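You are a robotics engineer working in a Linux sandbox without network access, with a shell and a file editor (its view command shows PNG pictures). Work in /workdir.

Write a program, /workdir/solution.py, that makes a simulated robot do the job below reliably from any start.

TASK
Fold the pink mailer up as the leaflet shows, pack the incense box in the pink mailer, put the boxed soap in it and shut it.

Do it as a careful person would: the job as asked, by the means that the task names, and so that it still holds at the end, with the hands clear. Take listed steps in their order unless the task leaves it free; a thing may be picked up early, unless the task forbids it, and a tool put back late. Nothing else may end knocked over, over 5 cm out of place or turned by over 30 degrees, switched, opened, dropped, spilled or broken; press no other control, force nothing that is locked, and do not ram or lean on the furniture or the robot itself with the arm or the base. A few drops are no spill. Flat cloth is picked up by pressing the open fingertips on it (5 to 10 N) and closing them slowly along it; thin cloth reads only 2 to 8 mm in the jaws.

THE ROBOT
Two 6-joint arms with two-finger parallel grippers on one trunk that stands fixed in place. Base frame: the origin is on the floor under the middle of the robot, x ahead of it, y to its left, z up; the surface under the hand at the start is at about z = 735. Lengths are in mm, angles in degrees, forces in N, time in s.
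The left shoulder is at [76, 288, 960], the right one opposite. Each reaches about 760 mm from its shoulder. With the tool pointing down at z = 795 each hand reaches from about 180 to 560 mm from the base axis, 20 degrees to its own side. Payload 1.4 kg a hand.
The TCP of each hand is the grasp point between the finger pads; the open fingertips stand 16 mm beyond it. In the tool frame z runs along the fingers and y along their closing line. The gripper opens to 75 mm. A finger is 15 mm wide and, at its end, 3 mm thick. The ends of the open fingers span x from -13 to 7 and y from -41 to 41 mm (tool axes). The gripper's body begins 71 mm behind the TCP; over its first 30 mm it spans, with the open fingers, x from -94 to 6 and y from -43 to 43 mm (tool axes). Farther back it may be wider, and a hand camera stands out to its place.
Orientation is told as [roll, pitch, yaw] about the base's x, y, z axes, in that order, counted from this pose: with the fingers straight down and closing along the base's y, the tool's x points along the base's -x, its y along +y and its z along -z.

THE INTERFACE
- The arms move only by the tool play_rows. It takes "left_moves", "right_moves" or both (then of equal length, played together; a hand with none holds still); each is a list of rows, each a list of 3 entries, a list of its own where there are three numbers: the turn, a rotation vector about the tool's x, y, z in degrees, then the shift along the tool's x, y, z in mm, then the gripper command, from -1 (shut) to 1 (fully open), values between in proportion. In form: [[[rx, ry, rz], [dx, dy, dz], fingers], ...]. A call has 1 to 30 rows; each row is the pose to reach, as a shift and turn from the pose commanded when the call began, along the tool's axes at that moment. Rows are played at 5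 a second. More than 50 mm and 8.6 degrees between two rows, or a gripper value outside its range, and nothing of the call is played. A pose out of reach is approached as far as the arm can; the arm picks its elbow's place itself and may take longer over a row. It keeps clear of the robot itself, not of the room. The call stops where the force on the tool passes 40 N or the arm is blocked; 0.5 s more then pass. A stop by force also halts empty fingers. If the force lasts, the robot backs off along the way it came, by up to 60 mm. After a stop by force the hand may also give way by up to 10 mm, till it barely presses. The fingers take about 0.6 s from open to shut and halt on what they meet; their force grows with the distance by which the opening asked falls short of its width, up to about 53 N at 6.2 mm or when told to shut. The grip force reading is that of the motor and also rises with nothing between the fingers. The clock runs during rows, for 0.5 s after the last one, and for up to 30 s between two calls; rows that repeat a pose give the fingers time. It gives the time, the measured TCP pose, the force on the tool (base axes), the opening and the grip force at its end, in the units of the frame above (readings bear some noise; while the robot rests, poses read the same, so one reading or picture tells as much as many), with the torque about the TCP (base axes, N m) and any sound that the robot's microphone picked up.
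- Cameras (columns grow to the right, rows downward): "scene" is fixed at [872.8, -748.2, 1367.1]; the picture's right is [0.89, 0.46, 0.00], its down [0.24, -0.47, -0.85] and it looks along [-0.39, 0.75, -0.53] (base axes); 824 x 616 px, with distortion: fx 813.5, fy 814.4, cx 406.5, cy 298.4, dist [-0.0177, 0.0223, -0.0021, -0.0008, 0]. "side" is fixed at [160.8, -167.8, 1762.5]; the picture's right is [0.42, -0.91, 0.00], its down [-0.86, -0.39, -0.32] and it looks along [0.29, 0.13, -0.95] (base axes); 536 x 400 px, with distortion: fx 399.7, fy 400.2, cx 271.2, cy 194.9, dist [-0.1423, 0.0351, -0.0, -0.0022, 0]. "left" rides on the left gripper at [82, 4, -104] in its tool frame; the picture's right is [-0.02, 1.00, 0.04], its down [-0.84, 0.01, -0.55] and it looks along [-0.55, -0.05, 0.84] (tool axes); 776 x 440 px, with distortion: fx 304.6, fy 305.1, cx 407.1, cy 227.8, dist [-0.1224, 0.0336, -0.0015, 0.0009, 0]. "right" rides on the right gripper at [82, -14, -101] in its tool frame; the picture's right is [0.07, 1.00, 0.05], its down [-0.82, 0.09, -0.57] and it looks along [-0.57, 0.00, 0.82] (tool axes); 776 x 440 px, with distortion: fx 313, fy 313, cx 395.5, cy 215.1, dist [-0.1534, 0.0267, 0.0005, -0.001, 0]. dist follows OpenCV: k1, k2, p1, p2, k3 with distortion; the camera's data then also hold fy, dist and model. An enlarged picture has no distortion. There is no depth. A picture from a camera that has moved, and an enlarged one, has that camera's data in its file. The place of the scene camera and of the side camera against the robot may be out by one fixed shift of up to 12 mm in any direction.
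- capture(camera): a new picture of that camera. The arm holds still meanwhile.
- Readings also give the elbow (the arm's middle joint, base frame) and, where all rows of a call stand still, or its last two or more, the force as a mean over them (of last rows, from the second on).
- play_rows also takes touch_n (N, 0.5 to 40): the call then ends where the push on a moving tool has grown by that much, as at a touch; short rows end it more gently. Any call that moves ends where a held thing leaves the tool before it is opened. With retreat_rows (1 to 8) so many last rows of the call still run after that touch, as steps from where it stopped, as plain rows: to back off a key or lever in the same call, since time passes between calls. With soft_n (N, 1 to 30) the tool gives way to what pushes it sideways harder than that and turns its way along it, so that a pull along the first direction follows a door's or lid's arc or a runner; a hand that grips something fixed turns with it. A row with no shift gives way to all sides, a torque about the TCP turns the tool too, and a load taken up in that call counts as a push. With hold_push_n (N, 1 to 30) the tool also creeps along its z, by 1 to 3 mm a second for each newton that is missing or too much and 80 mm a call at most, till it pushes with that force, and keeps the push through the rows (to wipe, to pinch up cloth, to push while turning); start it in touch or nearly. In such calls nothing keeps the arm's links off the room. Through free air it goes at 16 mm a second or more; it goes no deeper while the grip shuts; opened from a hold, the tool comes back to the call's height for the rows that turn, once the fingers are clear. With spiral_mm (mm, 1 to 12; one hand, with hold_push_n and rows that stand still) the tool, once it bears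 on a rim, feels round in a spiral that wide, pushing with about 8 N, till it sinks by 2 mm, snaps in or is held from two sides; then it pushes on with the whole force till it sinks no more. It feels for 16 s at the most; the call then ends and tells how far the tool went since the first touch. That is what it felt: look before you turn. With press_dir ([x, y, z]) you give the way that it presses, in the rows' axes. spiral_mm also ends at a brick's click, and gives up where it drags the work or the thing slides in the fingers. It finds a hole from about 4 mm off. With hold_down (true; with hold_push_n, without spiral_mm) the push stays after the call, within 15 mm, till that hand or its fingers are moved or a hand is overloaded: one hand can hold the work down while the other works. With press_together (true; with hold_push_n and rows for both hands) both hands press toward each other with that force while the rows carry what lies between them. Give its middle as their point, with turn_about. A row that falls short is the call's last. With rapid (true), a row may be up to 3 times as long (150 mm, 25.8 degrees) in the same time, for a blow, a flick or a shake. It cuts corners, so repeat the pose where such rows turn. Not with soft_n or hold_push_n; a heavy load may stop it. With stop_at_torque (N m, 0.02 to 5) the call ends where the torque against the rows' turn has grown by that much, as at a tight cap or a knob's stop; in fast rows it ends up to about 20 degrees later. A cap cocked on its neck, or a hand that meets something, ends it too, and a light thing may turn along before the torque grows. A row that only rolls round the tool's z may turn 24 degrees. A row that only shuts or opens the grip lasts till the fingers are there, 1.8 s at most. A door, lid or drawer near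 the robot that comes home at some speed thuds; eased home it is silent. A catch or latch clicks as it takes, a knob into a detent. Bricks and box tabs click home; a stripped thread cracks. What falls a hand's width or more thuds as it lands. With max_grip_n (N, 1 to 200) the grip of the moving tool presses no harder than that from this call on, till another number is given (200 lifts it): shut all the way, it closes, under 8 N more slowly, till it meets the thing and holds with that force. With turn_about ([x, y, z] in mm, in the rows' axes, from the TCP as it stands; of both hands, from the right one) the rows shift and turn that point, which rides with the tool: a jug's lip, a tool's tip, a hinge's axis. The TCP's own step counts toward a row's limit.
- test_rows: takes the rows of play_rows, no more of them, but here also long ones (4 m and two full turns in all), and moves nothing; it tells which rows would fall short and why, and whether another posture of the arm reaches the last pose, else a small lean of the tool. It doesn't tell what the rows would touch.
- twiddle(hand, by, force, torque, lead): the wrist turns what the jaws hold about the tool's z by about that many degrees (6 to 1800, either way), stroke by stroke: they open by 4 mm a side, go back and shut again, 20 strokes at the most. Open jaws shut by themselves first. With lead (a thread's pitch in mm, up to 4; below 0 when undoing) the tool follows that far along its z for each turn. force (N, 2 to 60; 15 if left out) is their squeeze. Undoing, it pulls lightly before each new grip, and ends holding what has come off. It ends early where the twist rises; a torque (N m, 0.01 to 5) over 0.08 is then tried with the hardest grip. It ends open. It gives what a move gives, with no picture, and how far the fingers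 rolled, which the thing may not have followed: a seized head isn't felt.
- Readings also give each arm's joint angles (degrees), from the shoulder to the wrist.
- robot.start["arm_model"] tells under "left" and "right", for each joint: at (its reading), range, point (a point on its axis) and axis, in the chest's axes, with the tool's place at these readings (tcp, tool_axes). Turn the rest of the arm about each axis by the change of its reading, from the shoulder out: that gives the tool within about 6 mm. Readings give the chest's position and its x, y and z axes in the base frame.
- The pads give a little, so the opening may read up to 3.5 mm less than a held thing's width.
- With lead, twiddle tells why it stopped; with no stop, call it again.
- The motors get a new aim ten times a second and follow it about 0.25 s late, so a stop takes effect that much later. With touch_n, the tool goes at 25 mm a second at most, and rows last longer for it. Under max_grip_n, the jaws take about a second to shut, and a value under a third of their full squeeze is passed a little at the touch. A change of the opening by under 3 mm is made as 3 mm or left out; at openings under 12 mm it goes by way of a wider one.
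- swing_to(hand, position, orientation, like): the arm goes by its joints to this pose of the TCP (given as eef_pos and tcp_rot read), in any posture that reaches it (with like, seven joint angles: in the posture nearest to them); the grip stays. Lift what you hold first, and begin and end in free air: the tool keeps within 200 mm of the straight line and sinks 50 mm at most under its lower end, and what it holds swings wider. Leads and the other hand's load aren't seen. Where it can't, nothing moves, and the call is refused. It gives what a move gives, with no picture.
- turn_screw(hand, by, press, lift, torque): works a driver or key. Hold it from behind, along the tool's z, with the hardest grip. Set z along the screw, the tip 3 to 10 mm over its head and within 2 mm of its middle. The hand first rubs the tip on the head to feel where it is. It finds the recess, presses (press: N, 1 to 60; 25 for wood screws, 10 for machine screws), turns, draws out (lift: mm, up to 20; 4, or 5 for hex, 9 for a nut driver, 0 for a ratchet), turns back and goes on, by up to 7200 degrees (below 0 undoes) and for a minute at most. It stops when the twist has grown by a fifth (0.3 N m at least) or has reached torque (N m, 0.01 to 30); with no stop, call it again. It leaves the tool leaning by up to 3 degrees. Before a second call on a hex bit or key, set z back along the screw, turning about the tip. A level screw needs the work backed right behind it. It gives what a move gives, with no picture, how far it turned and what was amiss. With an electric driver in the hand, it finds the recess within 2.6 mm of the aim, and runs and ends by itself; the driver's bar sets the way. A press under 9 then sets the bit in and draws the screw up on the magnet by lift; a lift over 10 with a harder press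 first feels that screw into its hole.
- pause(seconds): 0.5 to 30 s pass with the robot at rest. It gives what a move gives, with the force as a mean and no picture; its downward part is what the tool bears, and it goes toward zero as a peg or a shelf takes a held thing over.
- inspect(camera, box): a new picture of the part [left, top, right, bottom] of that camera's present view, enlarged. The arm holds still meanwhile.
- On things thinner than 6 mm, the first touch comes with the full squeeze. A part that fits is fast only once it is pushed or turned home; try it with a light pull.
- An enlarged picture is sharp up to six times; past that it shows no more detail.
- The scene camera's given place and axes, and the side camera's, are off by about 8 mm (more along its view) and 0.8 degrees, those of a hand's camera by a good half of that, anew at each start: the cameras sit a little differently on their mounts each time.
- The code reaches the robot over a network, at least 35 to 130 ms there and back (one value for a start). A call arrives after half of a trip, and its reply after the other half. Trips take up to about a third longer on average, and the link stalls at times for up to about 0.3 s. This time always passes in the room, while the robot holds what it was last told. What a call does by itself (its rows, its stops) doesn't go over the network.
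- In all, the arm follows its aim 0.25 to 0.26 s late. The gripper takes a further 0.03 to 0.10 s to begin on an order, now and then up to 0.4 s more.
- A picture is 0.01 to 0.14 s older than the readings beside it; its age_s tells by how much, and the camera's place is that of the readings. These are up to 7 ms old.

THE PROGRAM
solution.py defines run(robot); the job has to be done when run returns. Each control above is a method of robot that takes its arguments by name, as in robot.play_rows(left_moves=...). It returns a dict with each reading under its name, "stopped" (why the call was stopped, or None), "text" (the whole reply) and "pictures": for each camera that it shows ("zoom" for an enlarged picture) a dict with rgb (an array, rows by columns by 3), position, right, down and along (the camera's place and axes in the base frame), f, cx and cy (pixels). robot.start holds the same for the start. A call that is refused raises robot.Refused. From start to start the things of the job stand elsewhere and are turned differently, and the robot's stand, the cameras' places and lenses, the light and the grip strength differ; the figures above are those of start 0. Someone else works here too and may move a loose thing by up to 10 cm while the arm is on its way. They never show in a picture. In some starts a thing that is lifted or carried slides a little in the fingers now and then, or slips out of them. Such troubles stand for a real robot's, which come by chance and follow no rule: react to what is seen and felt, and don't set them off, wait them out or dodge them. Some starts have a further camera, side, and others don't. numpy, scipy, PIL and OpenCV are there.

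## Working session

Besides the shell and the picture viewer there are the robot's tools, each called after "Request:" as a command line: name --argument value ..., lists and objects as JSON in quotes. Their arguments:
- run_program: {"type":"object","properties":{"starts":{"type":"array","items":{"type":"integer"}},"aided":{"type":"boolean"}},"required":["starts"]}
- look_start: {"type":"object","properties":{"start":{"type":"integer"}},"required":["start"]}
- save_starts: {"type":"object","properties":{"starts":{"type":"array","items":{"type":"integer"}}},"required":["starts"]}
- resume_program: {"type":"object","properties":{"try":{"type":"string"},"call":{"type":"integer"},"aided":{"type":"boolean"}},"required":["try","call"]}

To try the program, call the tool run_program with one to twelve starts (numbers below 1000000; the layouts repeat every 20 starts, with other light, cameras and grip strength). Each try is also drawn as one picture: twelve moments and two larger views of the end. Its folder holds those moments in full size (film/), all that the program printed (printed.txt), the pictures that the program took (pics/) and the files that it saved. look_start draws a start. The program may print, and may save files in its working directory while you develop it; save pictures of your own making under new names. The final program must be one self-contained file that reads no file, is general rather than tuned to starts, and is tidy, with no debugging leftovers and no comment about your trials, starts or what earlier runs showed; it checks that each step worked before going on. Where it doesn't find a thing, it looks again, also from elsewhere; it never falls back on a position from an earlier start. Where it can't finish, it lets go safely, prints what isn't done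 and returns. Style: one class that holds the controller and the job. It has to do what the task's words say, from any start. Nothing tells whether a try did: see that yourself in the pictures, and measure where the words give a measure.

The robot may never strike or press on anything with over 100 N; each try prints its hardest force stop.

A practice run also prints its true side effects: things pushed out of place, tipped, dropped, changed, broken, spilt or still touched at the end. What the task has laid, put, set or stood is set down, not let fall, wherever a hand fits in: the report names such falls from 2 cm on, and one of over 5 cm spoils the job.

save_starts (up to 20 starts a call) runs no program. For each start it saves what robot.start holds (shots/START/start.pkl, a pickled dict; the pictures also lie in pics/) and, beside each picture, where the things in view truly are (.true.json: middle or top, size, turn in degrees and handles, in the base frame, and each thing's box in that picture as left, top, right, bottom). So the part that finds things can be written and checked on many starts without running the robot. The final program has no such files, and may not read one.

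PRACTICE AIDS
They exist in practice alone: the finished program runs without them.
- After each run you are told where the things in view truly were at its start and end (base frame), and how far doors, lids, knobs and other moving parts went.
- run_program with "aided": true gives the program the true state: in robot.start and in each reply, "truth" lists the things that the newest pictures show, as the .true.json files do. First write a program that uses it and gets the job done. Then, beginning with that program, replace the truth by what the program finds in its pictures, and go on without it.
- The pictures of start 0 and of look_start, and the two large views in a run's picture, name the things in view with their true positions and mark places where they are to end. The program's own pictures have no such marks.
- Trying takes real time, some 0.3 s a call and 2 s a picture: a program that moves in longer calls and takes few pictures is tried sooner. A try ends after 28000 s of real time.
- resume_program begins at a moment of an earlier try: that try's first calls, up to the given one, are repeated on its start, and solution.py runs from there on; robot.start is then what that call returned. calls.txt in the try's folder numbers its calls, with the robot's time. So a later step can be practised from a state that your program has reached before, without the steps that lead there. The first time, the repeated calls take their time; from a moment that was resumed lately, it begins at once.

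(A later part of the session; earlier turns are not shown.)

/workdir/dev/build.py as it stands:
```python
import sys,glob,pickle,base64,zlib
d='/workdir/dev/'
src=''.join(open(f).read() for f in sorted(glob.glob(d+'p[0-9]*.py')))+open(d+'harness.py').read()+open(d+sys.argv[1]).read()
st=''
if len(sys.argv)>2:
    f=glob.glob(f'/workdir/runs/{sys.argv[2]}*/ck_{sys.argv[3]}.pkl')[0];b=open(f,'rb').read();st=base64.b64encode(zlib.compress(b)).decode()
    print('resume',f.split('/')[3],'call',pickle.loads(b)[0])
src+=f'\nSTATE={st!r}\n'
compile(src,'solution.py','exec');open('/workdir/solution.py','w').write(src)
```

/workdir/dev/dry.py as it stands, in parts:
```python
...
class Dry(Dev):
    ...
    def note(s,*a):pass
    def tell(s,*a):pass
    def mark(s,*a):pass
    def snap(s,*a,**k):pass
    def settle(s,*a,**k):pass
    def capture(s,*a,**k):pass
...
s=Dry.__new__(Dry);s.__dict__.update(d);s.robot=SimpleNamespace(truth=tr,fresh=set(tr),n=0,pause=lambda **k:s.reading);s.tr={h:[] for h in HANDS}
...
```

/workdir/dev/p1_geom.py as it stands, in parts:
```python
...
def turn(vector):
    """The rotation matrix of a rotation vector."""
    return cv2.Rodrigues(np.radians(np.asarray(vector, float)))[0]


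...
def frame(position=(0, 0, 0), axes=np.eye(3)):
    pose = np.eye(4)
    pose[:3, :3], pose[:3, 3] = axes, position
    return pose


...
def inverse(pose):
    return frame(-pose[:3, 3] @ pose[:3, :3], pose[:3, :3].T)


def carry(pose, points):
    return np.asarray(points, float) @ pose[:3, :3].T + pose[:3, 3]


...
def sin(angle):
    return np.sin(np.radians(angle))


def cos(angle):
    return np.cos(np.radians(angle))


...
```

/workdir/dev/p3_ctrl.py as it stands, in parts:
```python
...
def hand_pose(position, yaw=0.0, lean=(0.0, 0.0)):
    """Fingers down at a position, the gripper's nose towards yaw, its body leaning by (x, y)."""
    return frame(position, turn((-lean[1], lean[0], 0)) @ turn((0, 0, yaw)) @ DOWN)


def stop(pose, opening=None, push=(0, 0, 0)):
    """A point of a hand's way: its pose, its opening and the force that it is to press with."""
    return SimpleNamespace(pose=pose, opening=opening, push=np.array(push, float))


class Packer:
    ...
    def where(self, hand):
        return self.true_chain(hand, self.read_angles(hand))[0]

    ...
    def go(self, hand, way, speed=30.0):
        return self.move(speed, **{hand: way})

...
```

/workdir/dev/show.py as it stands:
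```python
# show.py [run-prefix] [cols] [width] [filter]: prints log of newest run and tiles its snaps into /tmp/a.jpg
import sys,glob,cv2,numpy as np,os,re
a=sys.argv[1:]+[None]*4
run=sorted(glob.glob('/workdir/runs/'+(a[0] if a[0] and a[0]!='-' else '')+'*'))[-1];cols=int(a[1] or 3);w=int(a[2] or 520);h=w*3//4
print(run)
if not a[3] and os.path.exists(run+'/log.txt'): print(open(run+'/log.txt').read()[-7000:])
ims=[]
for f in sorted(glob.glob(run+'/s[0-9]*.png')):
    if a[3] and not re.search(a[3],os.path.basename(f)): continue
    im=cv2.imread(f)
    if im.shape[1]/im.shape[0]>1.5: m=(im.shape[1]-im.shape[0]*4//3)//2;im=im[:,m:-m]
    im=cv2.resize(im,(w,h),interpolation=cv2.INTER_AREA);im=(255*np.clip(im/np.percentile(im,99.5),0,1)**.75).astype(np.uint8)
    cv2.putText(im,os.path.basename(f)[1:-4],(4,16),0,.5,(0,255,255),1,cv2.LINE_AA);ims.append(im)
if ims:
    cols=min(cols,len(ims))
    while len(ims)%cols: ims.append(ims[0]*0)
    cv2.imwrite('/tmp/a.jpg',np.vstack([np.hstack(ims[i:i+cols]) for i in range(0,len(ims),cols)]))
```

Request:
resume_program --try "010_start14" --call 107 --aided true

```text
start 14: the program ran to its end; ended at 187 s after 43 calls; force stops 0; side effects: mailer is still touched; picture: runs/013_start14/film.png
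truly, at the start (base frame, mm): pink mailer middle [419.0, -46.0, 745.0], turned -113.0 degrees; incense box middle [421.0, 310.0, 753.0], turned -90.0 degrees; pink mailer inside top [422.0, -47.0, 747.0], turned -113.0 degrees; boxed soap middle [439.0, -341.0, 754.0], turned -99.0 degrees; pink mailer left front ear middle [383.0, 96.0, 745.0], turned to -0.0 degrees (shut 90.0, open 0.0); pink mailer front wall middle [336.0, -10.0, 745.0], turned to 0.0 degrees (shut 90.0, open 0.0); pink mailer left outer wall middle [468.0, 69.0, 745.0], turned to -0.0 degrees (shut 90.0, open 0.0); pink mailer left wall top middle [482.0, 101.0, 745.0], turned to 0.0 degrees (shut 90.0, open 0.0); pink mailer left inner wall middle [496.0, 133.0, 745.0], turned to 0.0 degrees (shut 90.0, open 0.0); pink mailer right front ear middle [291.0, -117.0, 745.0], turned to -0.0 degrees (shut 90.0, open 0.0); pink mailer left back ear middle [547.0, 26.0, 745.0], turned to 0.0 degrees (shut 90.0, open 0.0); pink mailer back wall middle [502.0, -82.0, 745.0], turned to -0.0 degrees (shut 90.0, open 0.0); pink mailer right outer wall middle [369.0, -160.0, 745.0], turned to -0.0 degrees (shut 90.0, open 0.0); pressing board middle [466.0, 69.0, 638.0], turned -89.0 degrees; pink mailer right wall top middle [355.0, -192.0, 745.0], turned to 0.0 degrees (shut 90.0, open 0.0); pink mailer right back ear middle [454.0, -188.0, 745.0], turned to 0.0 degrees (shut 90.0, open 0.0)
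truly, at the end (base frame, mm): pink mailer middle [384.0, -1.0, 745.0], turned -95.0 degrees; incense box middle [421.0, 310.0, 753.0], turned -90.0 degrees; pink mailer inside top [388.0, -1.0, 747.0], turned -95.0 degrees; boxed soap middle [439.0, -341.0, 754.0], turned -99.0 degrees; pink mailer back wall middle [474.0, -9.0, 745.0], turned to 0.0 degrees (shut 90.0, open 0.0); pink mailer front wall middle [294.0, 7.0, 745.0], turned to 0.0 degrees (shut 90.0, open 0.0); pink mailer right outer wall middle [372.0, -126.0, 745.0], turned to 0.1 degrees (shut 90.0, open 0.0); pink mailer right back ear middle [462.0, -125.0, 745.0], turned to 0.0 degrees (shut 90.0, open 0.0); pink mailer right front ear middle [284.0, -109.0, 745.0], turned to 0.0 degrees (shut 90.0, open 0.0); pink mailer right wall top middle [369.0, -160.0, 745.0], turned to -0.3 degrees (shut 90.0, open 0.0); pink mailer right inner wall middle [366.0, -194.0, 745.0], turned to 0.0 degrees (shut 90.0, open 0.0); pink mailer left outer wall middle [395.0, 123.0, 745.0], turned to 0.0 degrees (shut 90.0, open 0.0); pink mailer left back ear middle [483.0, 107.0, 745.0], turned to 0.0 degrees (shut 90.0, open 0.0); pink mailer left front ear middle [305.0, 123.0, 745.0], turned to 0.0 degrees (shut 90.0, open 0.0); pink mailer lid middle [562.0, -17.0, 745.0], turned to -0.0 degrees (shut 90.0, open 0.0); pink mailer left wall top middle [398.0, 158.0, 745.0], turned to 0.0 degrees (shut 90.0, open 0.0)
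truly, parts that move: pink mailer left front ear turns from 90 (shut) to 0 (open) degrees: -0 at the start, -0 to -0 on the way, 0 at the end; pink mailer front wall turns from 90 (shut) to 0 (open) degrees: 0 at the start, 0 to 0 on the way, 0 at the end; pink mailer left outer wall turns from 90 (shut) to 0 (open) degrees: -0 at the start, -0 to -0 on the way, 0 at the end; pink mailer left wall top turns from 90 (shut) to 0 (open) degrees: 0 at the start, 0 to 0 on the way, 0 at the end; pink mailer left inner wall turns from 90 (shut) to 0 (open) degrees: 0 at the start, 0 to 0 on the way, 0 at the end; pink mailer right front ear turns from 90 (shut) to 0 (open) degrees: -0 at the start, -0 to -0 on the way, 0 at the end; pink mailer left back ear turns from 90 (shut) to 0 (open) degrees: 0 at the start, 0 to 0 on the way, 0 at the end; pink mailer back wall turns from 90 (shut) to 0 (open) degrees: -0 at the start, -0 to -0 on the way, 0 at the end
```

```bash
cd /workdir && python3 dev/show.py | sed 's/\[384.*| R/R/'
```

```text
/workdir/runs/013_start14
rest [-0.0, 0.8, 1.0]
edge [0.2, 0.8, 1.0]
a1 R 183.8,1.0,6.9 e -1.6,1.0,-1.5 F 3,2,-2 w75.0
[0.8, 0.8, 1.0]
a2 R 183.8,0.8,10.9 e -1.5,0.8,-1.8 F 3,-0,-1 w75.0
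[2.4, 0.9, 1.0]
a3 R 183.6,0.9,14.8 e -1.6,0.9,-2.2 F 3,-1,-0 w75.0
[3.2, 1.7, 1.4]
rest [0.2, 1.1, 1.3]
edge [0.8, 1.1, 1.2]
a2 R 183.5,-1.6,12.8 e -1.8,-1.6,0.1 F 2,1,-1 w75.0
[3.0, 1.6, 1.3]
a4 R 183.1,-1.7,19.6 e -1.9,-1.7,-1.5 F 3,0,-1 w75.0
[4.4, 2.8, 2.4]
a6 R 182.0,-1.7,29.6 e -2.1,-1.7,0.1 F 2,3,0 w75.0
[6.4, 4.6, 4.2]
rest [0.0, 0.5, 0.6]
edge [0.8, 0.5, 0.6]
a3 R 183.5,-0.4,19.5 e -1.6,-0.4,1.2 F 3,-2,0 w75.0
[3.9, 2.6, 2.3]
a6 R 182.1,-1.0,32.5 e -1.7,-1.0,0.2 F 4,1,-1 w75.0
[6.5, 4.8, 4.4]
a10 R 179.8,-0.7,45.6 e -1.5,-0.7,-0.3 F 4,1,-2 w75.0
[9.0, 7.5, 6.9]
rest [0.2, -0.0, -0.0]
edge [1.2, -0.0, -0.0]
a5 R 183.2,2.4,27.4 e -1.3,2.4,0.7 F 2,2,-1 w75.0
[5.0, 3.7, 3.3]
a10 R 170.0,0.4,51.6 e -10.7,0.4,3.0 F -0,0,-1 w75.0
[0.1, -0.2, 0.1]
a16 R 162.8,3.4,75.2 e -11.6,3.4,5.9 F -1,2,-1 w75.0
[0.1, -0.2, 0.1]
rest [0.1, -0.2, 0.1]
edge [0.4, -0.2, 0.1]
a8 R 182.0,-0.9,36.2 e -0.9,-0.9,-1.6 F 3,2,-0 w75.0
[6.6, 5.6, 5.1]
a16 R 161.8,2.7,72.8 e -12.6,2.7,3.5 F -0,-0,-2 w75.0
[0.1, -0.1, -0.1]
a24 R 151.8,1.6,98.0 e -8.7,1.6,1.1 F -0,-0,-0 w75.0
[0.1, -0.1, -0.1]
rest [0.1, -0.1, -0.1]
edge [0.4, -0.1, -0.1]
a10 R 172.6,0.5,49.8 e -8.1,0.5,1.2 F -0,0,-0 w75.0
[0.1, -0.3, 0.0]
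a21 R 155.2,1.8,91.1 e -10.5,1.8,2.9 F -0,-1,-0 w75.0
[0.1, -0.3, 0.0]
a32 R 138.3,1.7,119.2 e -4.1,1.7,0.1 F 1,-0,-0 w75.0
[0.1, -0.3, 0.0]
rel R 138.3,1.7,119.2 e -4.1,1.7,0.1 F 1,-0,-0 w75.0
== mark rel call 150 t 186.7
real time 114 calls 150
```

```bash
cd /workdir
cat > dev/e.py <<'EOF'
def experiment(s):
    A=s.at
    W=50
    def R(u,z,push=(0,0,0),l=8,roll=0,yaw=0,v=-8,w=W,k=1):
        P=frame((u,v,z),turn((0,0,yaw))@turn((roll,0,0)))@hand_pose((0,0,0),0,(l,0))@frame((-6.3,k*(w/2+1.2),0))
        return stop(s.mailer@P,w,s.mailer[:3,:3]@push)
    F=lambda:[s.robot.truth['pink mailer right '+n]['now'] for n in('outer wall','wall top','inner wall')]
    s.capture('scene')
    k=dict(roll=3,yaw=-14);f=3.5
    s.go('right',[stop(frame((0,0,30))@s.arms['right'].goal),R(231,30,**k),R(231,6,**k)]); s.settle('right',within=1.5)
    s.go('right',[R(230,0,**k),R(230,-1.5,(0,0,-1.5),**k),R(224,-1.5,(-1,0,-1.5),**k),R(223,-1.5,(-f,0,-1.5),**k),R(223,0,(-f,0,0),**k),R(221,22,(-f,0,0),**k)],4); s.tell('up')
    s.go('right',R(221,22,(-f,0,0),8,-15,-14),4); s.tell('roll')
    s.go('right',R(221,22,(-f,0,0),15,-15,0),4); s.tell('yaw')
    s.go('right',R(228,22,(-f,0,0),25,-15,15),4); s.snap('yaw',('scene','right'),at=(200,0,20),r=100)
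    s.go('right',R(205,22,(-2,0,0),40,0,0,41,k=-1),4); s.snap('under',('scene','right'),at=(200,0,20),r=100)
    s.mark('under')
EOF
python3 dev/build.py e.py 010 hold && python3 dev/dry.py 2>&1 | tail -3
```

```text
resume 010_start14 call 96
dry: rows 51 calls 6
```

Request:
resume_program --try "010_start14" --call 96 --aided true

```text
start 14: the program ran to its end; ended at 134 s after 12 calls; force stops 0; side effects: mailer is still touched; gift soap is still touched; picture: runs/014_start14/film.png
truly, at the start (base frame, mm): pink mailer middle [419.0, -46.0, 745.0], turned -113.0 degrees; incense box middle [421.0, 310.0, 753.0], turned -90.0 degrees; pink mailer inside top [422.0, -47.0, 747.0], turned -113.0 degrees; boxed soap middle [439.0, -341.0, 754.0], turned -99.0 degrees; pink mailer left front ear middle [383.0, 96.0, 745.0], turned to -0.0 degrees (shut 90.0, open 0.0); pink mailer front wall middle [336.0, -10.0, 745.0], turned to 0.0 degrees (shut 90.0, open 0.0); pink mailer left outer wall middle [468.0, 69.0, 745.0], turned to -0.0 degrees (shut 90.0, open 0.0); pink mailer left wall top middle [482.0, 101.0, 745.0], turned to 0.0 degrees (shut 90.0, open 0.0); pink mailer left inner wall middle [496.0, 133.0, 745.0], turned to 0.0 degrees (shut 90.0, open 0.0); pink mailer right front ear middle [291.0, -117.0, 745.0], turned to -0.0 degrees (shut 90.0, open 0.0); pink mailer left back ear middle [547.0, 26.0, 745.0], turned to 0.0 degrees (shut 90.0, open 0.0); pink mailer back wall middle [502.0, -82.0, 745.0], turned to -0.0 degrees (shut 90.0, open 0.0); pink mailer right outer wall middle [369.0, -160.0, 745.0], turned to -0.0 degrees (shut 90.0, open 0.0); pressing board middle [466.0, 69.0, 638.0], turned -89.0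 degrees; pink mailer right wall top middle [355.0, -192.0, 745.0], turned to 0.0 degrees (shut 90.0, open 0.0); pink mailer right back ear middle [454.0, -188.0, 745.0], turned to 0.0 degrees (shut 90.0, open 0.0)
truly, at the end (base frame, mm): pink mailer middle [384.0, -1.0, 745.0], turned -95.0 degrees; incense box middle [421.0, 310.0, 753.0], turned -90.0 degrees; pink mailer inside top [388.0, -2.0, 747.0], turned -95.0 degrees; boxed soap middle [436.0, -341.0, 755.0], turned -99.0 degrees; pink mailer right inner wall middle [366.0, -195.0, 745.0], turned to -0.0 degrees (shut 90.0, open 0.0); pink mailer right wall top middle [369.0, -161.0, 745.0], turned to -0.0 degrees (shut 90.0, open 0.0); pink mailer back wall middle [474.0, -9.0, 745.0], turned to -0.0 degrees (shut 90.0, open 0.0); pink mailer front wall middle [294.0, 7.0, 745.0], turned to 0.0 degrees (shut 90.0, open 0.0); pink mailer right outer wall middle [372.0, -126.0, 745.0], turned to 0.0 degrees (shut 90.0, open 0.0); pink mailer right back ear middle [462.0, -125.0, 745.0], turned to 0.0 degrees (shut 90.0, open 0.0); pink mailer right front ear middle [284.0, -109.0, 745.0], turned to 0.0 degrees (shut 90.0, open 0.0); pink mailer left outer wall middle [395.0, 123.0, 745.0], turned to -0.0 degrees (shut 90.0, open 0.0); pink mailer left back ear middle [483.0, 106.0, 745.0], turned to 0.0 degrees (shut 90.0, open 0.0); pink mailer left front ear middle [305.0, 122.0, 745.0], turned to 0.0 degrees (shut 90.0, open 0.0); pink mailer lid middle [562.0, -17.0, 745.0], turned to 0.0 degrees (shut 90.0, open 0.0); pink mailer left wall top middle [398.0, 158.0, 745.0], turned to 0.0 degrees (shut 90.0, open 0.0)
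truly, parts that move: pink mailer left front ear turns from 90 (shut) to 0 (open) degrees: -0 at the start, -0 to -0 on the way, 0 at the end; pink mailer front wall turns from 90 (shut) to 0 (open) degrees: 0 at the start, 0 to 0 on the way, 0 at the end; pink mailer left outer wall turns from 90 (shut) to 0 (open) degrees: -0 at the start, -0 to -0 on the way, -0 at the end; pink mailer left wall top turns from 90 (shut) to 0 (open) degrees: 0 at the start, 0 to 0 on the way, 0 at the end; pink mailer left inner wall turns from 90 (shut) to 0 (open) degrees: 0 at the start, 0 to 0 on the way, 0 at the end; pink mailer right front ear turns from 90 (shut) to 0 (open) degrees: -0 at the start, -0 to -0 on the way, 0 at the end; pink mailer left back ear turns from 90 (shut) to 0 (open) degrees: 0 at the start, 0 to 0 on the way, 0 at the end; pink mailer back wall turns from 90 (shut) to 0 (open) degrees: -0 at the start, -0 to -0 on the way, -0 at the end
```

```bash
cd /workdir && python3 dev/show.py - 2
```

```text
/workdir/runs/014_start14
up [384, -1, 745] y-95 t0 | L 30.1,-0.0,-1.2 e 0.1,-0.0,-0.2 F -2,-1,12 w0.0 | R 220.5,19.5,26.9 e -12.9,3.5,4.4 F 0,0,-1 w48.9
roll [384, -1, 745] y-95 t0 | L 30.1,-0.0,-1.2 e 0.1,-0.0,-0.2 F -2,-1,12 w0.0 | R 220.2,17.0,19.5 e -12.9,2.2,5.2 F 0,-2,1 w48.9
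yaw [384, -1, 745] y-95 t0 | L 30.1,-0.0,-1.2 e 0.1,-0.0,-0.2 F 0,-1,12 w0.0 | R 214.5,19.7,18.6 e -12.6,2.8,5.0 F 0,-1,2 w48.9
yaw [384, -1, 745] y-95 t0 | L 30.1,-0.0,-1.2 e 0.1,-0.0,-0.2 F -1,-1,12 w0.0 | R 215.6,21.1,17.6 e -11.6,3.9,4.9 F 0,0,2 w48.9
under [384, -1, 745] y-95 t0 | L 30.1,-0.0,-1.2 e 0.1,-0.0,-0.2 F 0,-0,12 w0.0 | R 205.8,23.7,26.2 e -4.0,8.9,8.2 F -0,0,2 w49.1
== mark under call 108 t 134.1
real time 38 calls 108
```

View /tmp/a.jpg

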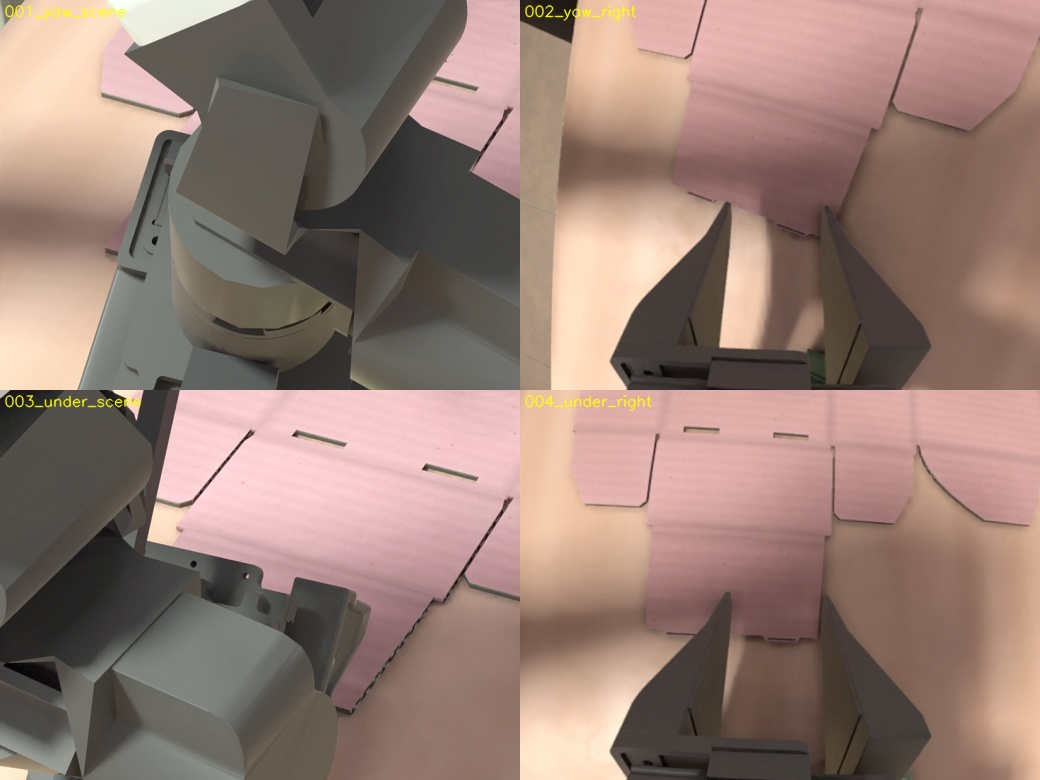

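```bash
cd /workdir && cat > dev/e.py <<'EOF'
def experiment(s):
    def R(u,z,push=(0,0,0),l=8,tw=0,yaw=0,v=0):
        P=frame((u,v,z),turn((0,0,yaw)))@hand_pose((0,0,0),90,(l,0))@frame((0,0,0),turn((0,tw,0)))@frame((0,37.5,0))
        return stop(s.mailer@P,75,s.mailer[:3,:3]@push)
    F=lambda:[s.robot.truth['pink mailer right '+n]['now'] for n in('outer wall','wall top','inner wall')]
    def end(a):
        c=np.cumsum(a); return np.array([93.3,0])+np.array([62.9,6.8,61.5])@np.c_[cos(c),sin(c)]
    def T(l):
        tip=carry(inverse(s.mailer)@s.where('right'),(0,-37.5,0)); s.note(l,F(),'edge',end(F()),'tip',tip,'depth',end(F())[1]-tip[2])
    s.capture('scene'); f=3.5
    for lean,yw in ((8,6),(25,0),(25,6)):
        s.note('--',lean,yw)
        s.go('right',[R(236,20),R(230,6)]); s.settle('right',within=1.5); T('rest')
        s.go('right',[R(230,0),R(230,-1.5,(0,0,-1.5)),R(224,-1.5,(-1,0,-1.5)),R(223,-1.5,(-f,0,-1.5)),R(223,0,(-f,0,0)),R(222,14,(-f,0,0))],4); T('up')
        s.go('right',R(222,14,(-f,0,0),lean),4); T('lean')
        for k in range(6):
            q=(-1)**k
            s.go('right',[R(222,14,(-f,0,0),lean,-q*12*(k>0),q*yw),R(222,14,(-f,0,0),lean,q*12,q*yw)],5); T('tw%d'%k)
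    s.snap('under',('scene','right'),at=(200,0,20),r=100)
    s.mark('under')
EOF
python3 dev/build.py e.py 010 hold && python3 dev/dry.py 2>&1 | tail -3
```

```text
resume 010_start14 call 96
dry: rows 178 calls 27
```

Request:
resume_program --try "010_start14" --call 96 --aided true

```text
start 14: the program ran to its end; ended at 175 s after 34 calls; force stops 0; side effects: mailer is still touched; mailer right inner is still touched; picture: runs/015_start14/film.png
truly, at the start (base frame, mm): pink mailer middle [419.0, -46.0, 745.0], turned -113.0 degrees; incense box middle [421.0, 310.0, 753.0], turned -90.0 degrees; pink mailer inside top [422.0, -47.0, 747.0], turned -113.0 degrees; boxed soap middle [439.0, -341.0, 754.0], turned -99.0 degrees; pink mailer left front ear middle [383.0, 96.0, 745.0], turned to -0.0 degrees (shut 90.0, open 0.0); pink mailer front wall middle [336.0, -10.0, 745.0], turned to 0.0 degrees (shut 90.0, open 0.0); pink mailer left outer wall middle [468.0, 69.0, 745.0], turned to -0.0 degrees (shut 90.0, open 0.0); pink mailer left wall top middle [482.0, 101.0, 745.0], turned to 0.0 degrees (shut 90.0, open 0.0); pink mailer left inner wall middle [496.0, 133.0, 745.0], turned to 0.0 degrees (shut 90.0, open 0.0); pink mailer right front ear middle [291.0, -117.0, 745.0], turned to -0.0 degrees (shut 90.0, open 0.0); pink mailer left back ear middle [547.0, 26.0, 745.0], turned to 0.0 degrees (shut 90.0, open 0.0); pink mailer back wall middle [502.0, -82.0, 745.0], turned to -0.0 degrees (shut 90.0, open 0.0); pink mailer right outer wall middle [369.0, -160.0, 745.0], turned to -0.0 degrees (shut 90.0, open 0.0); pressing board middle [466.0, 69.0, 638.0], turned -89.0 degrees; pink mailer right wall top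 middle [355.0, -192.0, 745.0], turned to 0.0 degrees (shut 90.0, open 0.0); pink mailer right back ear middle [454.0, -188.0, 745.0], turned to 0.0 degrees (shut 90.0, open 0.0)
truly, at the end (base frame, mm): pink mailer middle [384.0, -1.0, 745.0], turned -95.0 degrees; incense box middle [421.0, 310.0, 753.0], turned -90.0 degrees; pink mailer inside top [388.0, -2.0, 747.0], turned -95.0 degrees; boxed soap middle [439.0, -341.0, 754.0], turned -99.0 degrees; pink mailer right inner wall middle [366.0, -194.0, 758.0], turned to 3.3 degrees (shut 90.0, open 0.0); pink mailer right wall top middle [369.0, -160.0, 751.0], turned to 3.7 degrees (shut 90.0, open 0.0); pink mailer right outer wall middle [372.0, -126.0, 748.0], turned to 4.9 degrees (shut 90.0, open 0.0); pink mailer back wall middle [474.0, -9.0, 745.0], turned to -0.0 degrees (shut 90.0, open 0.0); pink mailer front wall middle [294.0, 7.0, 745.0], turned to 0.0 degrees (shut 90.0, open 0.0); pink mailer right back ear middle [462.0, -125.0, 745.0], turned to 0.0 degrees (shut 90.0, open 0.0); pink mailer right front ear middle [284.0, -109.0, 745.0], turned to 0.0 degrees (shut 90.0, open 0.0); pink mailer left outer wall middle [395.0, 123.0, 745.0], turned to -0.0 degrees (shut 90.0, open 0.0); pink mailer left back ear middle [483.0, 107.0, 745.0], turned to 0.0 degrees (shut 90.0, open 0.0); pink mailer left front ear middle [305.0, 122.0, 745.0], turned to 0.0 degrees (shut 90.0, open 0.0); pink mailer lid middle [562.0, -17.0, 745.0], turned to 0.0 degrees (shut 90.0, open 0.0); pink mailer left wall top middle [398.0, 158.0, 745.0], turned to 0.0 degrees (shut 90.0, open 0.0)
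truly, parts that move: pink mailer left front ear turns from 90 (shut) to 0 (open) degrees: -0 at the start, -0 to -0 on the way, 0 at the end; pink mailer front wall turns from 90 (shut) to 0 (open) degrees: 0 at the start, 0 to 0 on the way, 0 at the end; pink mailer left outer wall turns from 90 (shut) to 0 (open) degrees: -0 at the start, -0 to -0 on the way, -0 at the end; pink mailer left wall top turns from 90 (shut) to 0 (open) degrees: 0 at the start, 0 to 0 on the way, 0 at the end; pink mailer left inner wall turns from 90 (shut) to 0 (open) degrees: 0 at the start, 0 to 0 on the way, 0 at the end; pink mailer right front ear turns from 90 (shut) to 0 (open) degrees: -0 at the start, -0 to -0 on the way, 0 at the end; pink mailer left back ear turns from 90 (shut) to 0 (open) degrees: 0 at the start, 0 to 0 on the way, 0 at the end; pink mailer back wall turns from 90 (shut) to 0 (open) degrees: -0 at the start, -0 to -0 on the way, -0 at the end
```

```bash
cd /workdir && python3 dev/show.py - 2
```

```text
/workdir/runs/015_start14
-- 8 6
rest [-0.0, 0.0, 0.0] edge [224.5   0. ] tip [230.3   0.1   6.2] depth -6.23
up [4.4, 2.4, 2.1] edge [223.5  15.1] tip [221.1   0.2  13.8] depth 1.31
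lean [4.4, 2.4, 2.1] edge [223.5  15.1] tip [221.1   0.2  13.7] depth 1.41
tw0 [3.6, 3.3, 2.9] edge [223.4  15.2] tip [221.3  -1.4  15.3] depth -0.06
tw1 [-0.0, 0.8, 0.9] edge [224.5   1.9] tip [203.7   4.9  16.8] depth -14.88
tw2 [-0.0, 0.8, 0.9] edge [224.5   1.9] tip [204.8   3.1  14. ] depth -12.12
tw3 [-0.0, 0.8, 0.9] edge [224.5   1.9] tip [203.8   5.6  16.8] depth -14.85
tw4 [-0.0, 0.8, 0.9] edge [224.5   1.9] tip [204.6   4.6  14. ] depth -12.1
tw5 [-0.0, 0.8, 0.9] edge [224.5   1.9] tip [203.5   5.3  16.6] depth -14.66
-- 25 0
rest [-0.0, 0.8, 0.9] edge [224.5   1.9] tip [230.3  -0.5   5.2] depth -3.32
up [4.7, 2.9, 2.5] edge [223.3  16.8] tip [220.8   0.7  13.6] depth 3.21
lean [5.3, 3.4, 3.0] edge [222.9  19.3] tip [219.4   0.7  15.4] depth 3.95
tw0 [6.1, 3.6, 3.2] edge [222.5  21.6] tip [218.5  -0.8  15.6] depth 5.92
tw1 [6.6, 4.4, 4.0] edge [221.9  24.4] tip [217.4   2.7  15.6] depth 8.81
tw2 [5.8, 4.5, 4.0] edge [222.2  22.8] tip [217.1  -1.8  14.9] depth 7.86
tw3 [7.3, 4.8, 4.3] edge [221.3  26.8] tip [215.9   2.3  15.6] depth 11.14
tw4 [6.1, 4.7, 4.3] edge [221.9  24. ] tip [217.1  -3.2  15.5] depth 8.53
tw5 [7.6, 4.7, 4.3] edge [221.2  27.3] tip [215.3   1.5  16.1] depth 11.27
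-- 25 6
rest [0.0, 0.7, 0.8] edge [224.5   1.7] tip [230.5  -0.8   4.8] depth -3.14
up [5.0, 2.9, 2.5] edge [223.2  17.5] tip [220.9   0.5  14.5] depth 3.0
lean [4.6, 3.1, 2.7] edge [223.2  17.1] tip [220.3   0.2  14.2] depth 2.87
tw0 [4.9, 3.5, 3.1] edge [223.   18.6] tip [221.6  -1.1  15.2] depth 3.42
tw1 [4.7, 3.5, 3.1] edge [223.   18.2] tip [221.1   0.2  14.6] depth 3.59
tw2 [4.7, 3.6, 3.2] edge [223.   18.4] tip [221.4  -1.7  14.9] depth 3.45
tw3 [4.7, 3.6, 3.2] edge [223.   18.4] tip [221.1  -0.3  15.1] depth 3.33
tw4 [5.0, 3.7, 3.3] edge [222.8  19.3] tip [221.4  -2.1  15.4] depth 3.85
tw5 [4.9, 3.7, 3.3] edge [222.9  19.1] tip [221.   -0.2  15.6] depth 3.44
under [384, -1, 745] y-95 t0 Ro:4 Rt:3 Ri:3 | L 30.0,-0.1,-1.2 e 0.0,-0.1,-0.2 F -1,-1,12 w0.0 | R 187.2,3.2,31.7 e -1.0,-0.3,1.8 F 3,2,-1 w75.0
== mark under call 130 t 174.6
real time 114 calls 130
```

```bash
cd /workdir
cat > dev/e.py <<'EOF'
def experiment(s):
    def R(u,z,push=(0,0,0),l=8,tw=0,yaw=0,v=0):
        P=frame((u,v,z),turn((0,0,yaw)))@hand_pose((0,0,0),90,(l,0))@frame((0,0,0),turn((0,tw,0)))@frame((0,37.5,0))
        return stop(s.mailer@P,75,s.mailer[:3,:3]@push)
    F=lambda:[s.robot.truth['pink mailer right '+n]['now'] for n in('outer wall','wall top','inner wall')]
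    def end(a):
        c=np.cumsum(a); return np.array([93.3,0])+np.array([62.9,6.8,61.5])@np.c_[cos(c),sin(c)]
    def T(l):
        tip=carry(inverse(s.mailer)@s.where('right'),(0,-37.5,0)); s.note(l,F(),'edge',end(F()),'tip',tip,'F',s.mailer[:3,:3].T@s.reading['right_force'],s.robot.truth['pink mailer']['tilt'])
    s.capture('scene'); f=3.5
    for k in range(4):
        q=(-1)**k
        s.go('right',R(220,14,(-f,0,0),32,q*12),5); T('tw%d'%k)
    s.go('right',R(216,14,(-f,0,0),35),5); T('0')
    s.mark('under')
    for a in (10,14,18,22,26,30,35,40,45,50):
        e=end(np.array([1,.7,.65])*a); l=35
        s.go('right',R(e[0]-14*sin(l),e[1]-14*cos(l),(-2,0,0),l),5); T('a%d'%a)
    s.snap('top',('scene','right'),at=(130,0,60),r=100)
    for a in (45,40,35,30,22,14,5):
        e=end(np.array([1,.7,.65])*a); l=35
        s.go('right',R(e[0]-14*sin(l),e[1]-14*cos(l)+5,(0,0,0),l),5); T('a%d'%a)
    for t in (1,3,10):
        s.robot.pause(seconds=t); s.note(t,F())
    s.snap('rel',('scene','right'),at=(130,0,60),r=100)
    s.mark('rel')
EOF
python3 dev/build.py e.py 015 under && python3 dev/dry.py 2>&1 | tail -3
```

```text
resume 015_start14 call 130
dry: rows 95 calls 22
```

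Request:
resume_program --try "015_start14" --call 130 --aided true

```text
start 14: the program ran to its end; ended at 222 s after 30 calls; force stops 0; side effects: mailer is still touched; picture: runs/016_start14/film.png
truly, at the start (base frame, mm): pink mailer middle [419.0, -46.0, 745.0], turned -113.0 degrees; incense box middle [421.0, 310.0, 753.0], turned -90.0 degrees; pink mailer inside top [422.0, -47.0, 747.0], turned -113.0 degrees; boxed soap middle [439.0, -341.0, 754.0], turned -99.0 degrees; pink mailer left front ear middle [383.0, 96.0, 745.0], turned to -0.0 degrees (shut 90.0, open 0.0); pink mailer front wall middle [336.0, -10.0, 745.0], turned to 0.0 degrees (shut 90.0, open 0.0); pink mailer left outer wall middle [468.0, 69.0, 745.0], turned to -0.0 degrees (shut 90.0, open 0.0); pink mailer left wall top middle [482.0, 101.0, 745.0], turned to 0.0 degrees (shut 90.0, open 0.0); pink mailer left inner wall middle [496.0, 133.0, 745.0], turned to 0.0 degrees (shut 90.0, open 0.0); pink mailer right front ear middle [291.0, -117.0, 745.0], turned to -0.0 degrees (shut 90.0, open 0.0); pink mailer left back ear middle [547.0, 26.0, 745.0], turned to 0.0 degrees (shut 90.0, open 0.0); pink mailer back wall middle [502.0, -82.0, 745.0], turned to -0.0 degrees (shut 90.0, open 0.0); pink mailer right outer wall middle [369.0, -160.0, 745.0], turned to -0.0 degrees (shut 90.0, open 0.0); pressing board middle [466.0, 69.0, 638.0], turned -89.0 degrees; pink mailer right wall top middle [355.0, -192.0, 745.0], turned to 0.0 degrees (shut 90.0, open 0.0); pink mailer right back ear middle [454.0, -188.0, 745.0], turned to 0.0 degrees (shut 90.0, open 0.0)
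truly, at the end (base frame, mm): pink mailer middle [384.0, -1.0, 745.0], turned -95.0 degrees; incense box middle [421.0, 310.0, 753.0], turned -90.0 degrees; pink mailer inside top [388.0, -2.0, 747.0], turned -95.0 degrees; boxed soap middle [439.0, -341.0, 754.0], turned -99.0 degrees; pink mailer right inner wall middle [369.0, -170.0, 812.0], turned to 1.4 degrees (shut 90.0, open 0.0); pink mailer right wall top middle [371.0, -145.0, 788.0], turned to 1.4 degrees (shut 90.0, open 0.0); pink mailer right outer wall middle [373.0, -118.0, 766.0], turned to 40.3 degrees (shut 90.0, open 0.0); pink mailer back wall middle [474.0, -9.0, 745.0], turned to -0.0 degrees (shut 90.0, open 0.0); pink mailer front wall middle [294.0, 7.0, 745.0], turned to 0.0 degrees (shut 90.0, open 0.0); pink mailer right back ear middle [462.0, -125.0, 745.0], turned to 0.0 degrees (shut 90.0, open 0.0); pink mailer right front ear middle [284.0, -109.0, 745.0], turned to 0.0 degrees (shut 90.0, open 0.0); pink mailer left outer wall middle [395.0, 123.0, 745.0], turned to -0.0 degrees (shut 90.0, open 0.0); pink mailer left back ear middle [483.0, 107.0, 745.0], turned to 0.0 degrees (shut 90.0, open 0.0); pink mailer left front ear middle [305.0, 123.0, 745.0], turned to 0.0 degrees (shut 90.0, open 0.0); pink mailer lid middle [562.0, -17.0, 745.0], turned to 0.0 degrees (shut 90.0, open 0.0); pink mailer left wall top middle [398.0, 158.0, 745.0], turned to 0.0 degrees (shut 90.0, open 0.0)
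truly, parts that move: pink mailer left front ear turns from 90 (shut) to 0 (open) degrees: -0 at the start, -0 to -0 on the way, 0 at the end; pink mailer front wall turns from 90 (shut) to 0 (open) degrees: 0 at the start, 0 to 0 on the way, 0 at the end; pink mailer left outer wall turns from 90 (shut) to 0 (open) degrees: -0 at the start, -0 to -0 on the way, -0 at the end; pink mailer left wall top turns from 90 (shut) to 0 (open) degrees: 0 at the start, 0 to 0 on the way, 0 at the end; pink mailer left inner wall turns from 90 (shut) to 0 (open) degrees: 0 at the start, 0 to 0 on the way, 0 at the end; pink mailer right front ear turns from 90 (shut) to 0 (open) degrees: -0 at the start, -0 to -0 on the way, 0 at the end; pink mailer left back ear turns from 90 (shut) to 0 (open) degrees: 0 at the start, 0 to 0 on the way, 0 at the end; pink mailer back wall turns from 90 (shut) to 0 (open) degrees: -0 at the start, -0 to -0 on the way, -0 at the end
```

```bash
cd /workdir && python3 dev/show.py - 2
```

```text
/workdir/runs/016_start14
tw0 [6.5, 4.4, 3.9] edge [221.9  24.1] tip [215.7  -3.3  15.5] F [ 1.1 -2.  -0.6] 0
tw1 [8.3, 4.8, 4.2] edge [220.9  28.9] tip [213.3   0.6  17.1] F [ 1.5  2.6 -1.3] 0
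tw2 [7.1, 4.9, 4.3] edge [221.4  26.4] tip [215.2  -5.3  16.2] F [ 1.4 -3.   0.3] 0
tw3 [8.8, 4.9, 4.3] edge [220.6  30.2] tip [212.5   0.2  17. ] F [ 0.9 -0.1 -0.8] 0
0 [8.5, 5.2, 4.7] edge [220.5  30.3] tip [210.6  -2.5  15.3] F [ 1.  -1.6 -0.4] 0
== mark under call 136 t 182.5
a10 [11.3, 6.7, 6.0] edge [217.6  39.4] tip [208.1  -1.9  25.3] F [ 1.1  0.7 -1.2] 0
a14 [15.5, 9.0, 8.1] edge [211.9  52.8] tip [202.8  -1.6  38.4] F [ 0.4 -0.5 -1.9] 0
a18 [21.8, 9.5, 8.5] edge [204.8  66.3] tip [195.8  -1.6  51.8] F [ 0.9 -0.2 -0.3] 0
a22 [26.9, 10.5, 9.6] edge [196.7  77.6] tip [187.6  -1.6  62.8] F [ 1.4 -1.4 -1.2] 0
a26 [34.9, 10.1, 9.2] edge [185.7  90.7] tip [175.1  -0.9  74.1] F [ 0.9  0.3 -1.7] 0
a30 [44.2, 8.5, 7.5] edge [173.1 102.6] tip [163.1  -0.8  82.8] F [ 1.2  0.1 -0.7] 0
a35 [54.5, 7.8, 6.8] edge [154.9 114.7] tip [147.3  -1.1  92. ] F [ 2.3  1.7 -0.7] 0
a40 [65.2, 7.4, 6.5] edge [133.3 124. ] tip [129.4  -0.4  97.7] F [ 1.8 -1.   0. ] 0
a45 [76.0, 6.8, 5.9] edge [110.8 129.3] tip [111.2  -0.  100.4] F [ 1.7 -0.2 -0.4] 0
a50 [85.8, 6.2, 5.4] edge [ 89.7 130.5] tip [ 94.7  -0.  100.1] F [ 1.8 -1.7  0.9] 0
top [384, -1, 745] y-95 t0 Ro:86 Rt:6 Ri:5 | L 29.9,0.0,-1.6 e -0.1,0.0,-0.6 F -2,0,12 w0.0 | R 64.2,-0.2,121.9 e -3.0,-0.2,2.4 F 2,-2,1 w75.0
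a45 [74.3, 4.1, 3.7] edge [120.1 128.1] tip [118.2  -1.5 102.4] F [-0.3  0.7 -0.6] 0
a40 [65.5, 3.6, 3.3] edge [140.4 122.2] tip [135.1  -0.7  99.3] F [0.3 1.9 0.7] 0
a35 [57.7, 3.0, 2.8] edge [157.7 114.1] tip [150.7  -0.1  95.4] F [-0.4  1.3 -0.7] 0
a30 [49.4, 2.3, 2.2] edge [174.7 102.8] tip [166.2  -1.3  86.7] F [-0.3 -0.7  0.7] 0
a22 [40.3, 1.4, 1.4] edge [191.3  87.2] tip [188.4  -1.2  68.4] F [-0.2 -0.   0.4] 0
a14 [40.3, 1.4, 1.4] edge [191.3  87.2] tip [206.   -1.5  44.5] F [ 0.5 -0.2 -0.4] 0
a5 [40.3, 1.4, 1.4] edge [191.3  87.2] tip [215.9  -0.2  11.1] F [-0.2  0.3  1. ] 0
1 [40.3, 1.4, 1.4]
3 [40.3, 1.4, 1.4]
10 [40.3, 1.4, 1.4]
rel [384, -1, 745] y-95 t0 Ro:40 Rt:1 Ri:1 | L 30.0,0.0,-1.6 e 0.0,0.0,-0.6 F 1,-1,12 w0.0 | R 185.1,-0.1,32.5 e 1.0,-0.1,-1.5 F -0,0,1 w75.0
== mark rel call 160 t 206.4
real time 95 calls 160
```

```bash
cd /workdir
cat > dev/e.py <<'EOF'
def experiment(s):
    A=s.at
    L=lambda u,z,f=0:A(u,0,z,0,(25,0),0,(0,0,-f),-1)
    F=lambda:[s.robot.truth['pink mailer right '+n]['now'] for n in('outer wall','wall top','inner wall')]
    def T(l):
        tip=carry(inverse(s.mailer)@s.where('right'),(0,0,0)); s.note(l,F(),'tip',tip,'F',s.mailer[:3,:3].T@s.reading['right_force'],s.robot.truth['pink mailer']['tilt'])
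    s.capture('scene')
    s.go('left',[L(-30,3),L(-30,15),L(70,15),L(70,3),L(70,-1,10)],15)
    def P(a,r=105): return A(93.3+r*cos(a),0,r*sin(a),0,(np.interp(a,[20,50,90,140],[50,50,35,0]),0),0)
    s.go('right',[A(235,0,30,0,(40,0),75),A(235,0,30,0,(50,0),0),P(20,120)],15)
    a0=30
    for top in (100,120,140,160,175):
        s.go('right',[P(a) for a in np.linspace(a0,top,8)],12); T('top%d'%top)
        a0=top*.45-5
        s.go('right',[P(a) for a in np.linspace(top,a0,8)],12); T('rest')
    s.snap('rel',('scene','right'),at=(130,0,60),r=100)
    s.mark('rel')
EOF
python3 dev/build.py e.py 016 rel && python3 dev/dry.py 2>&1 | tail -3
```

```text
resume 016_start14 call 160
experiment s.go('right',[P(a) for a in np.linspace(a0,top,8)],12); T('t :: clear 4 wrist/wrist row 21/22 goal
experiment s.go('right',[P(a) for a in np.linspace(top,a0,8)],12); T('r :: clear 4 wrist/wrist row 0/22 goal
dry: rows 206 calls 12
```

Request:
resume_program --try "016_start14" --call 160 --aided true

```text
start 14: the program ran to its end; ended at 273 s after 19 calls; force stops 0; side effects: mailer is still touched; picture: runs/017_start14/film.png
truly, at the start (base frame, mm): pink mailer middle [419.0, -46.0, 745.0], turned -113.0 degrees; incense box middle [421.0, 310.0, 753.0], turned -90.0 degrees; pink mailer inside top [422.0, -47.0, 747.0], turned -113.0 degrees; boxed soap middle [439.0, -341.0, 754.0], turned -99.0 degrees; pink mailer left front ear middle [383.0, 96.0, 745.0], turned to -0.0 degrees (shut 90.0, open 0.0); pink mailer front wall middle [336.0, -10.0, 745.0], turned to 0.0 degrees (shut 90.0, open 0.0); pink mailer left outer wall middle [468.0, 69.0, 745.0], turned to -0.0 degrees (shut 90.0, open 0.0); pink mailer left wall top middle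 [482.0, 101.0, 745.0], turned to 0.0 degrees (shut 90.0, open 0.0); pink mailer left inner wall middle [496.0, 133.0, 745.0], turned to 0.0 degrees (shut 90.0, open 0.0); pink mailer right front ear middle [291.0, -117.0, 745.0], turned to -0.0 degrees (shut 90.0, open 0.0); pink mailer left back ear middle [547.0, 26.0, 745.0], turned to 0.0 degrees (shut 90.0, open 0.0); pink mailer back wall middle [502.0, -82.0, 745.0], turned to -0.0 degrees (shut 90.0, open 0.0); pink mailer right outer wall middle [369.0, -160.0, 745.0], turned to -0.0 degrees (shut 90.0, open 0.0); pressing board middle [466.0, 69.0, 638.0], turned -89.0 degrees; pink mailer right wall top middle [355.0, -192.0, 745.0], turned to 0.0 degrees (shut 90.0, open 0.0); pink mailer right back ear middle [454.0, -188.0, 745.0], turned to 0.0 degrees (shut 90.0, open 0.0)
truly, at the end (base frame, mm): pink mailer middle [384.0, -1.0, 745.0], turned -95.0 degrees; incense box middle [421.0, 310.0, 753.0], turned -90.0 degrees; pink mailer inside top [388.0, -2.0, 747.0], turned -95.0 degrees; boxed soap middle [439.0, -341.0, 754.0], turned -99.0 degrees; pink mailer right inner wall middle [376.0, -91.0, 843.0], turned to 1.5 degrees (shut 90.0, open 0.0); pink mailer left outer wall middle [395.0, 123.0, 745.0], turned to -0.0 degrees (shut 90.0, open 0.0); pink mailer right wall top middle [375.0, -102.0, 811.0], turned to 25.5 degrees (shut 90.0, open 0.0); pink mailer left wall top middle [398.0, 158.0, 745.0], turned to 0.0 degrees (shut 90.0, open 0.0); pink mailer right outer wall middle [375.0, -99.0, 776.0], turned to 81.9 degrees (shut 90.0, open 0.0); pink mailer left back ear middle [483.0, 107.0, 745.0], turned to 0.0 degrees (shut 90.0, open 0.0); pink mailer left front ear middle [305.0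, 123.0, 745.0], turned to 0.0 degrees (shut 90.0, open 0.0); pink mailer back wall middle [474.0, -9.0, 745.0], turned to -0.0 degrees (shut 90.0, open 0.0); pink mailer left inner wall middle [401.0, 192.0, 745.0], turned to -0.0 degrees (shut 90.0, open 0.0); pink mailer front wall middle [294.0, 7.0, 745.0], turned to 0.0 degrees (shut 90.0, open 0.0); pink mailer right back ear middle [462.0, -125.0, 745.0], turned to 0.0 degrees (shut 90.0, open 0.0); pink mailer right front ear middle [284.0, -109.0, 745.0], turned to 0.0 degrees (shut 90.0, open 0.0)
truly, parts that move: pink mailer left front ear turns from 90 (shut) to 0 (open) degrees: -0 at the start, -0 to -0 on the way, 0 at the end; pink mailer front wall turns from 90 (shut) to 0 (open) degrees: 0 at the start, 0 to 0 on the way, 0 at the end; pink mailer left outer wall turns from 90 (shut) to 0 (open) degrees: -0 at the start, -0 to -0 on the way, -0 at the end; pink mailer left wall top turns from 90 (shut) to 0 (open) degrees: 0 at the start, 0 to 0 on the way, 0 at the end; pink mailer left inner wall turns from 90 (shut) to 0 (open) degrees: 0 at the start, 0 to 0 on the way, -0 at the end; pink mailer right front ear turns from 90 (shut) to 0 (open) degrees: -0 at the start, -0 to -0 on the way, 0 at the end; pink mailer left back ear turns from 90 (shut) to 0 (open) degrees: 0 at the start, 0 to 0 on the way, 0 at the end; pink mailer back wall turns from 90 (shut) to 0 (open) degrees: -0 at the start, -0 to -0 on the way, -0 at the end
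```

```bash
cd /workdir && python3 dev/show.py - 2
```

```text
/workdir/runs/017_start14
top100 [97.2, 3.4, 2.6] tip [ 78.6  -0.1 102.1] F [ 1.3 -2.1  0.3] 0
rest [46.2, 1.4, 1.4] tip [176.   -0.7  66.8] F [-0.4  0.6  0.3] 0
top120 [116.8, 3.3, 2.5] tip [45.3 -0.5 91. ] F [ 1.8 -2.5  0.1] 0
rest [56.9, 1.4, 1.4] tip [162.7  -0.9  77.9] F [-0.8 -0.4 -0.1] 0
top140 [136.9, 3.1, 2.3] tip [17.5 -0.5 68.7] F [ 2.5 -3.3 -0.3] 0
rest [68.4, 1.4, 1.4] tip [150.   -0.5  87.3] F [-0.7 -0.4  1.4] 0
top160 [141.5, 23.8, 12.7] tip [ 2.   0.8 42.3] F [ 2.9 -1.7  2.9] 0
rest [78.2, 8.6, 1.5] tip [135.5  -1.5  95. ] F [-0.4 -0.3 -0.1] 0
top175 [140.8, 54.3, 12.0] tip [-9.7  2.2 15.6] F [ 1.7 -0.8  2.6] 0
rest [81.9, 25.5, 1.5] tip [123.    0.7 100.5] F [-0.1  0.6  0.7] 0
rel [384, -1, 745] y-95 t0 Ro:81 Rt:25 Ri:1 | L -71.0,0.7,-0.5 e -1.0,0.7,0.5 F -1,-1,10 w0.0 | R 123.0,0.7,100.5 e 0.4,0.7,-0.3 F -0,1,1 w0.0
== mark rel call 179 t 272.8
real time 115 calls 179
```

```bash
cd /workdir
cat > dev/e.py <<'EOF'
def experiment(s):
    A=s.at
    F=lambda:[s.robot.truth['pink mailer right '+n]['now'] for n in('outer wall','wall top','inner wall')]
    def T(l):
        tip=carry(inverse(s.mailer)@s.where('right'),(0,0,0)); s.note(l,F(),'tip',tip,'t',s.reading['t'])
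    s.capture('scene')
    def P(a,r=100): return A(93.3+r*cos(a),0,r*sin(a),0,(np.interp(a,[20,50,90,140],[50,50,35,0]),0),0)
    a0=70
    for top,t in ((150,0),(150,0),(150,5),(150,20)):
        s.go('right',[P(a) for a in np.linspace(a0,top,6)],22)
        if t: s.reading=s.robot.pause(seconds=t)
        T('top%d'%top)
        s.go('right',[P(a) for a in np.linspace(top,a0,6)],22); T('rest')
    for t in (3,15):
        s.reading=s.robot.pause(seconds=t); T('wait')
EOF
python3 dev/build.py e.py 017 rel && python3 dev/dry.py 2>&1 | tail -3
```

```text
resume 017_start14 call 179
dry: rows 88 calls 8
```

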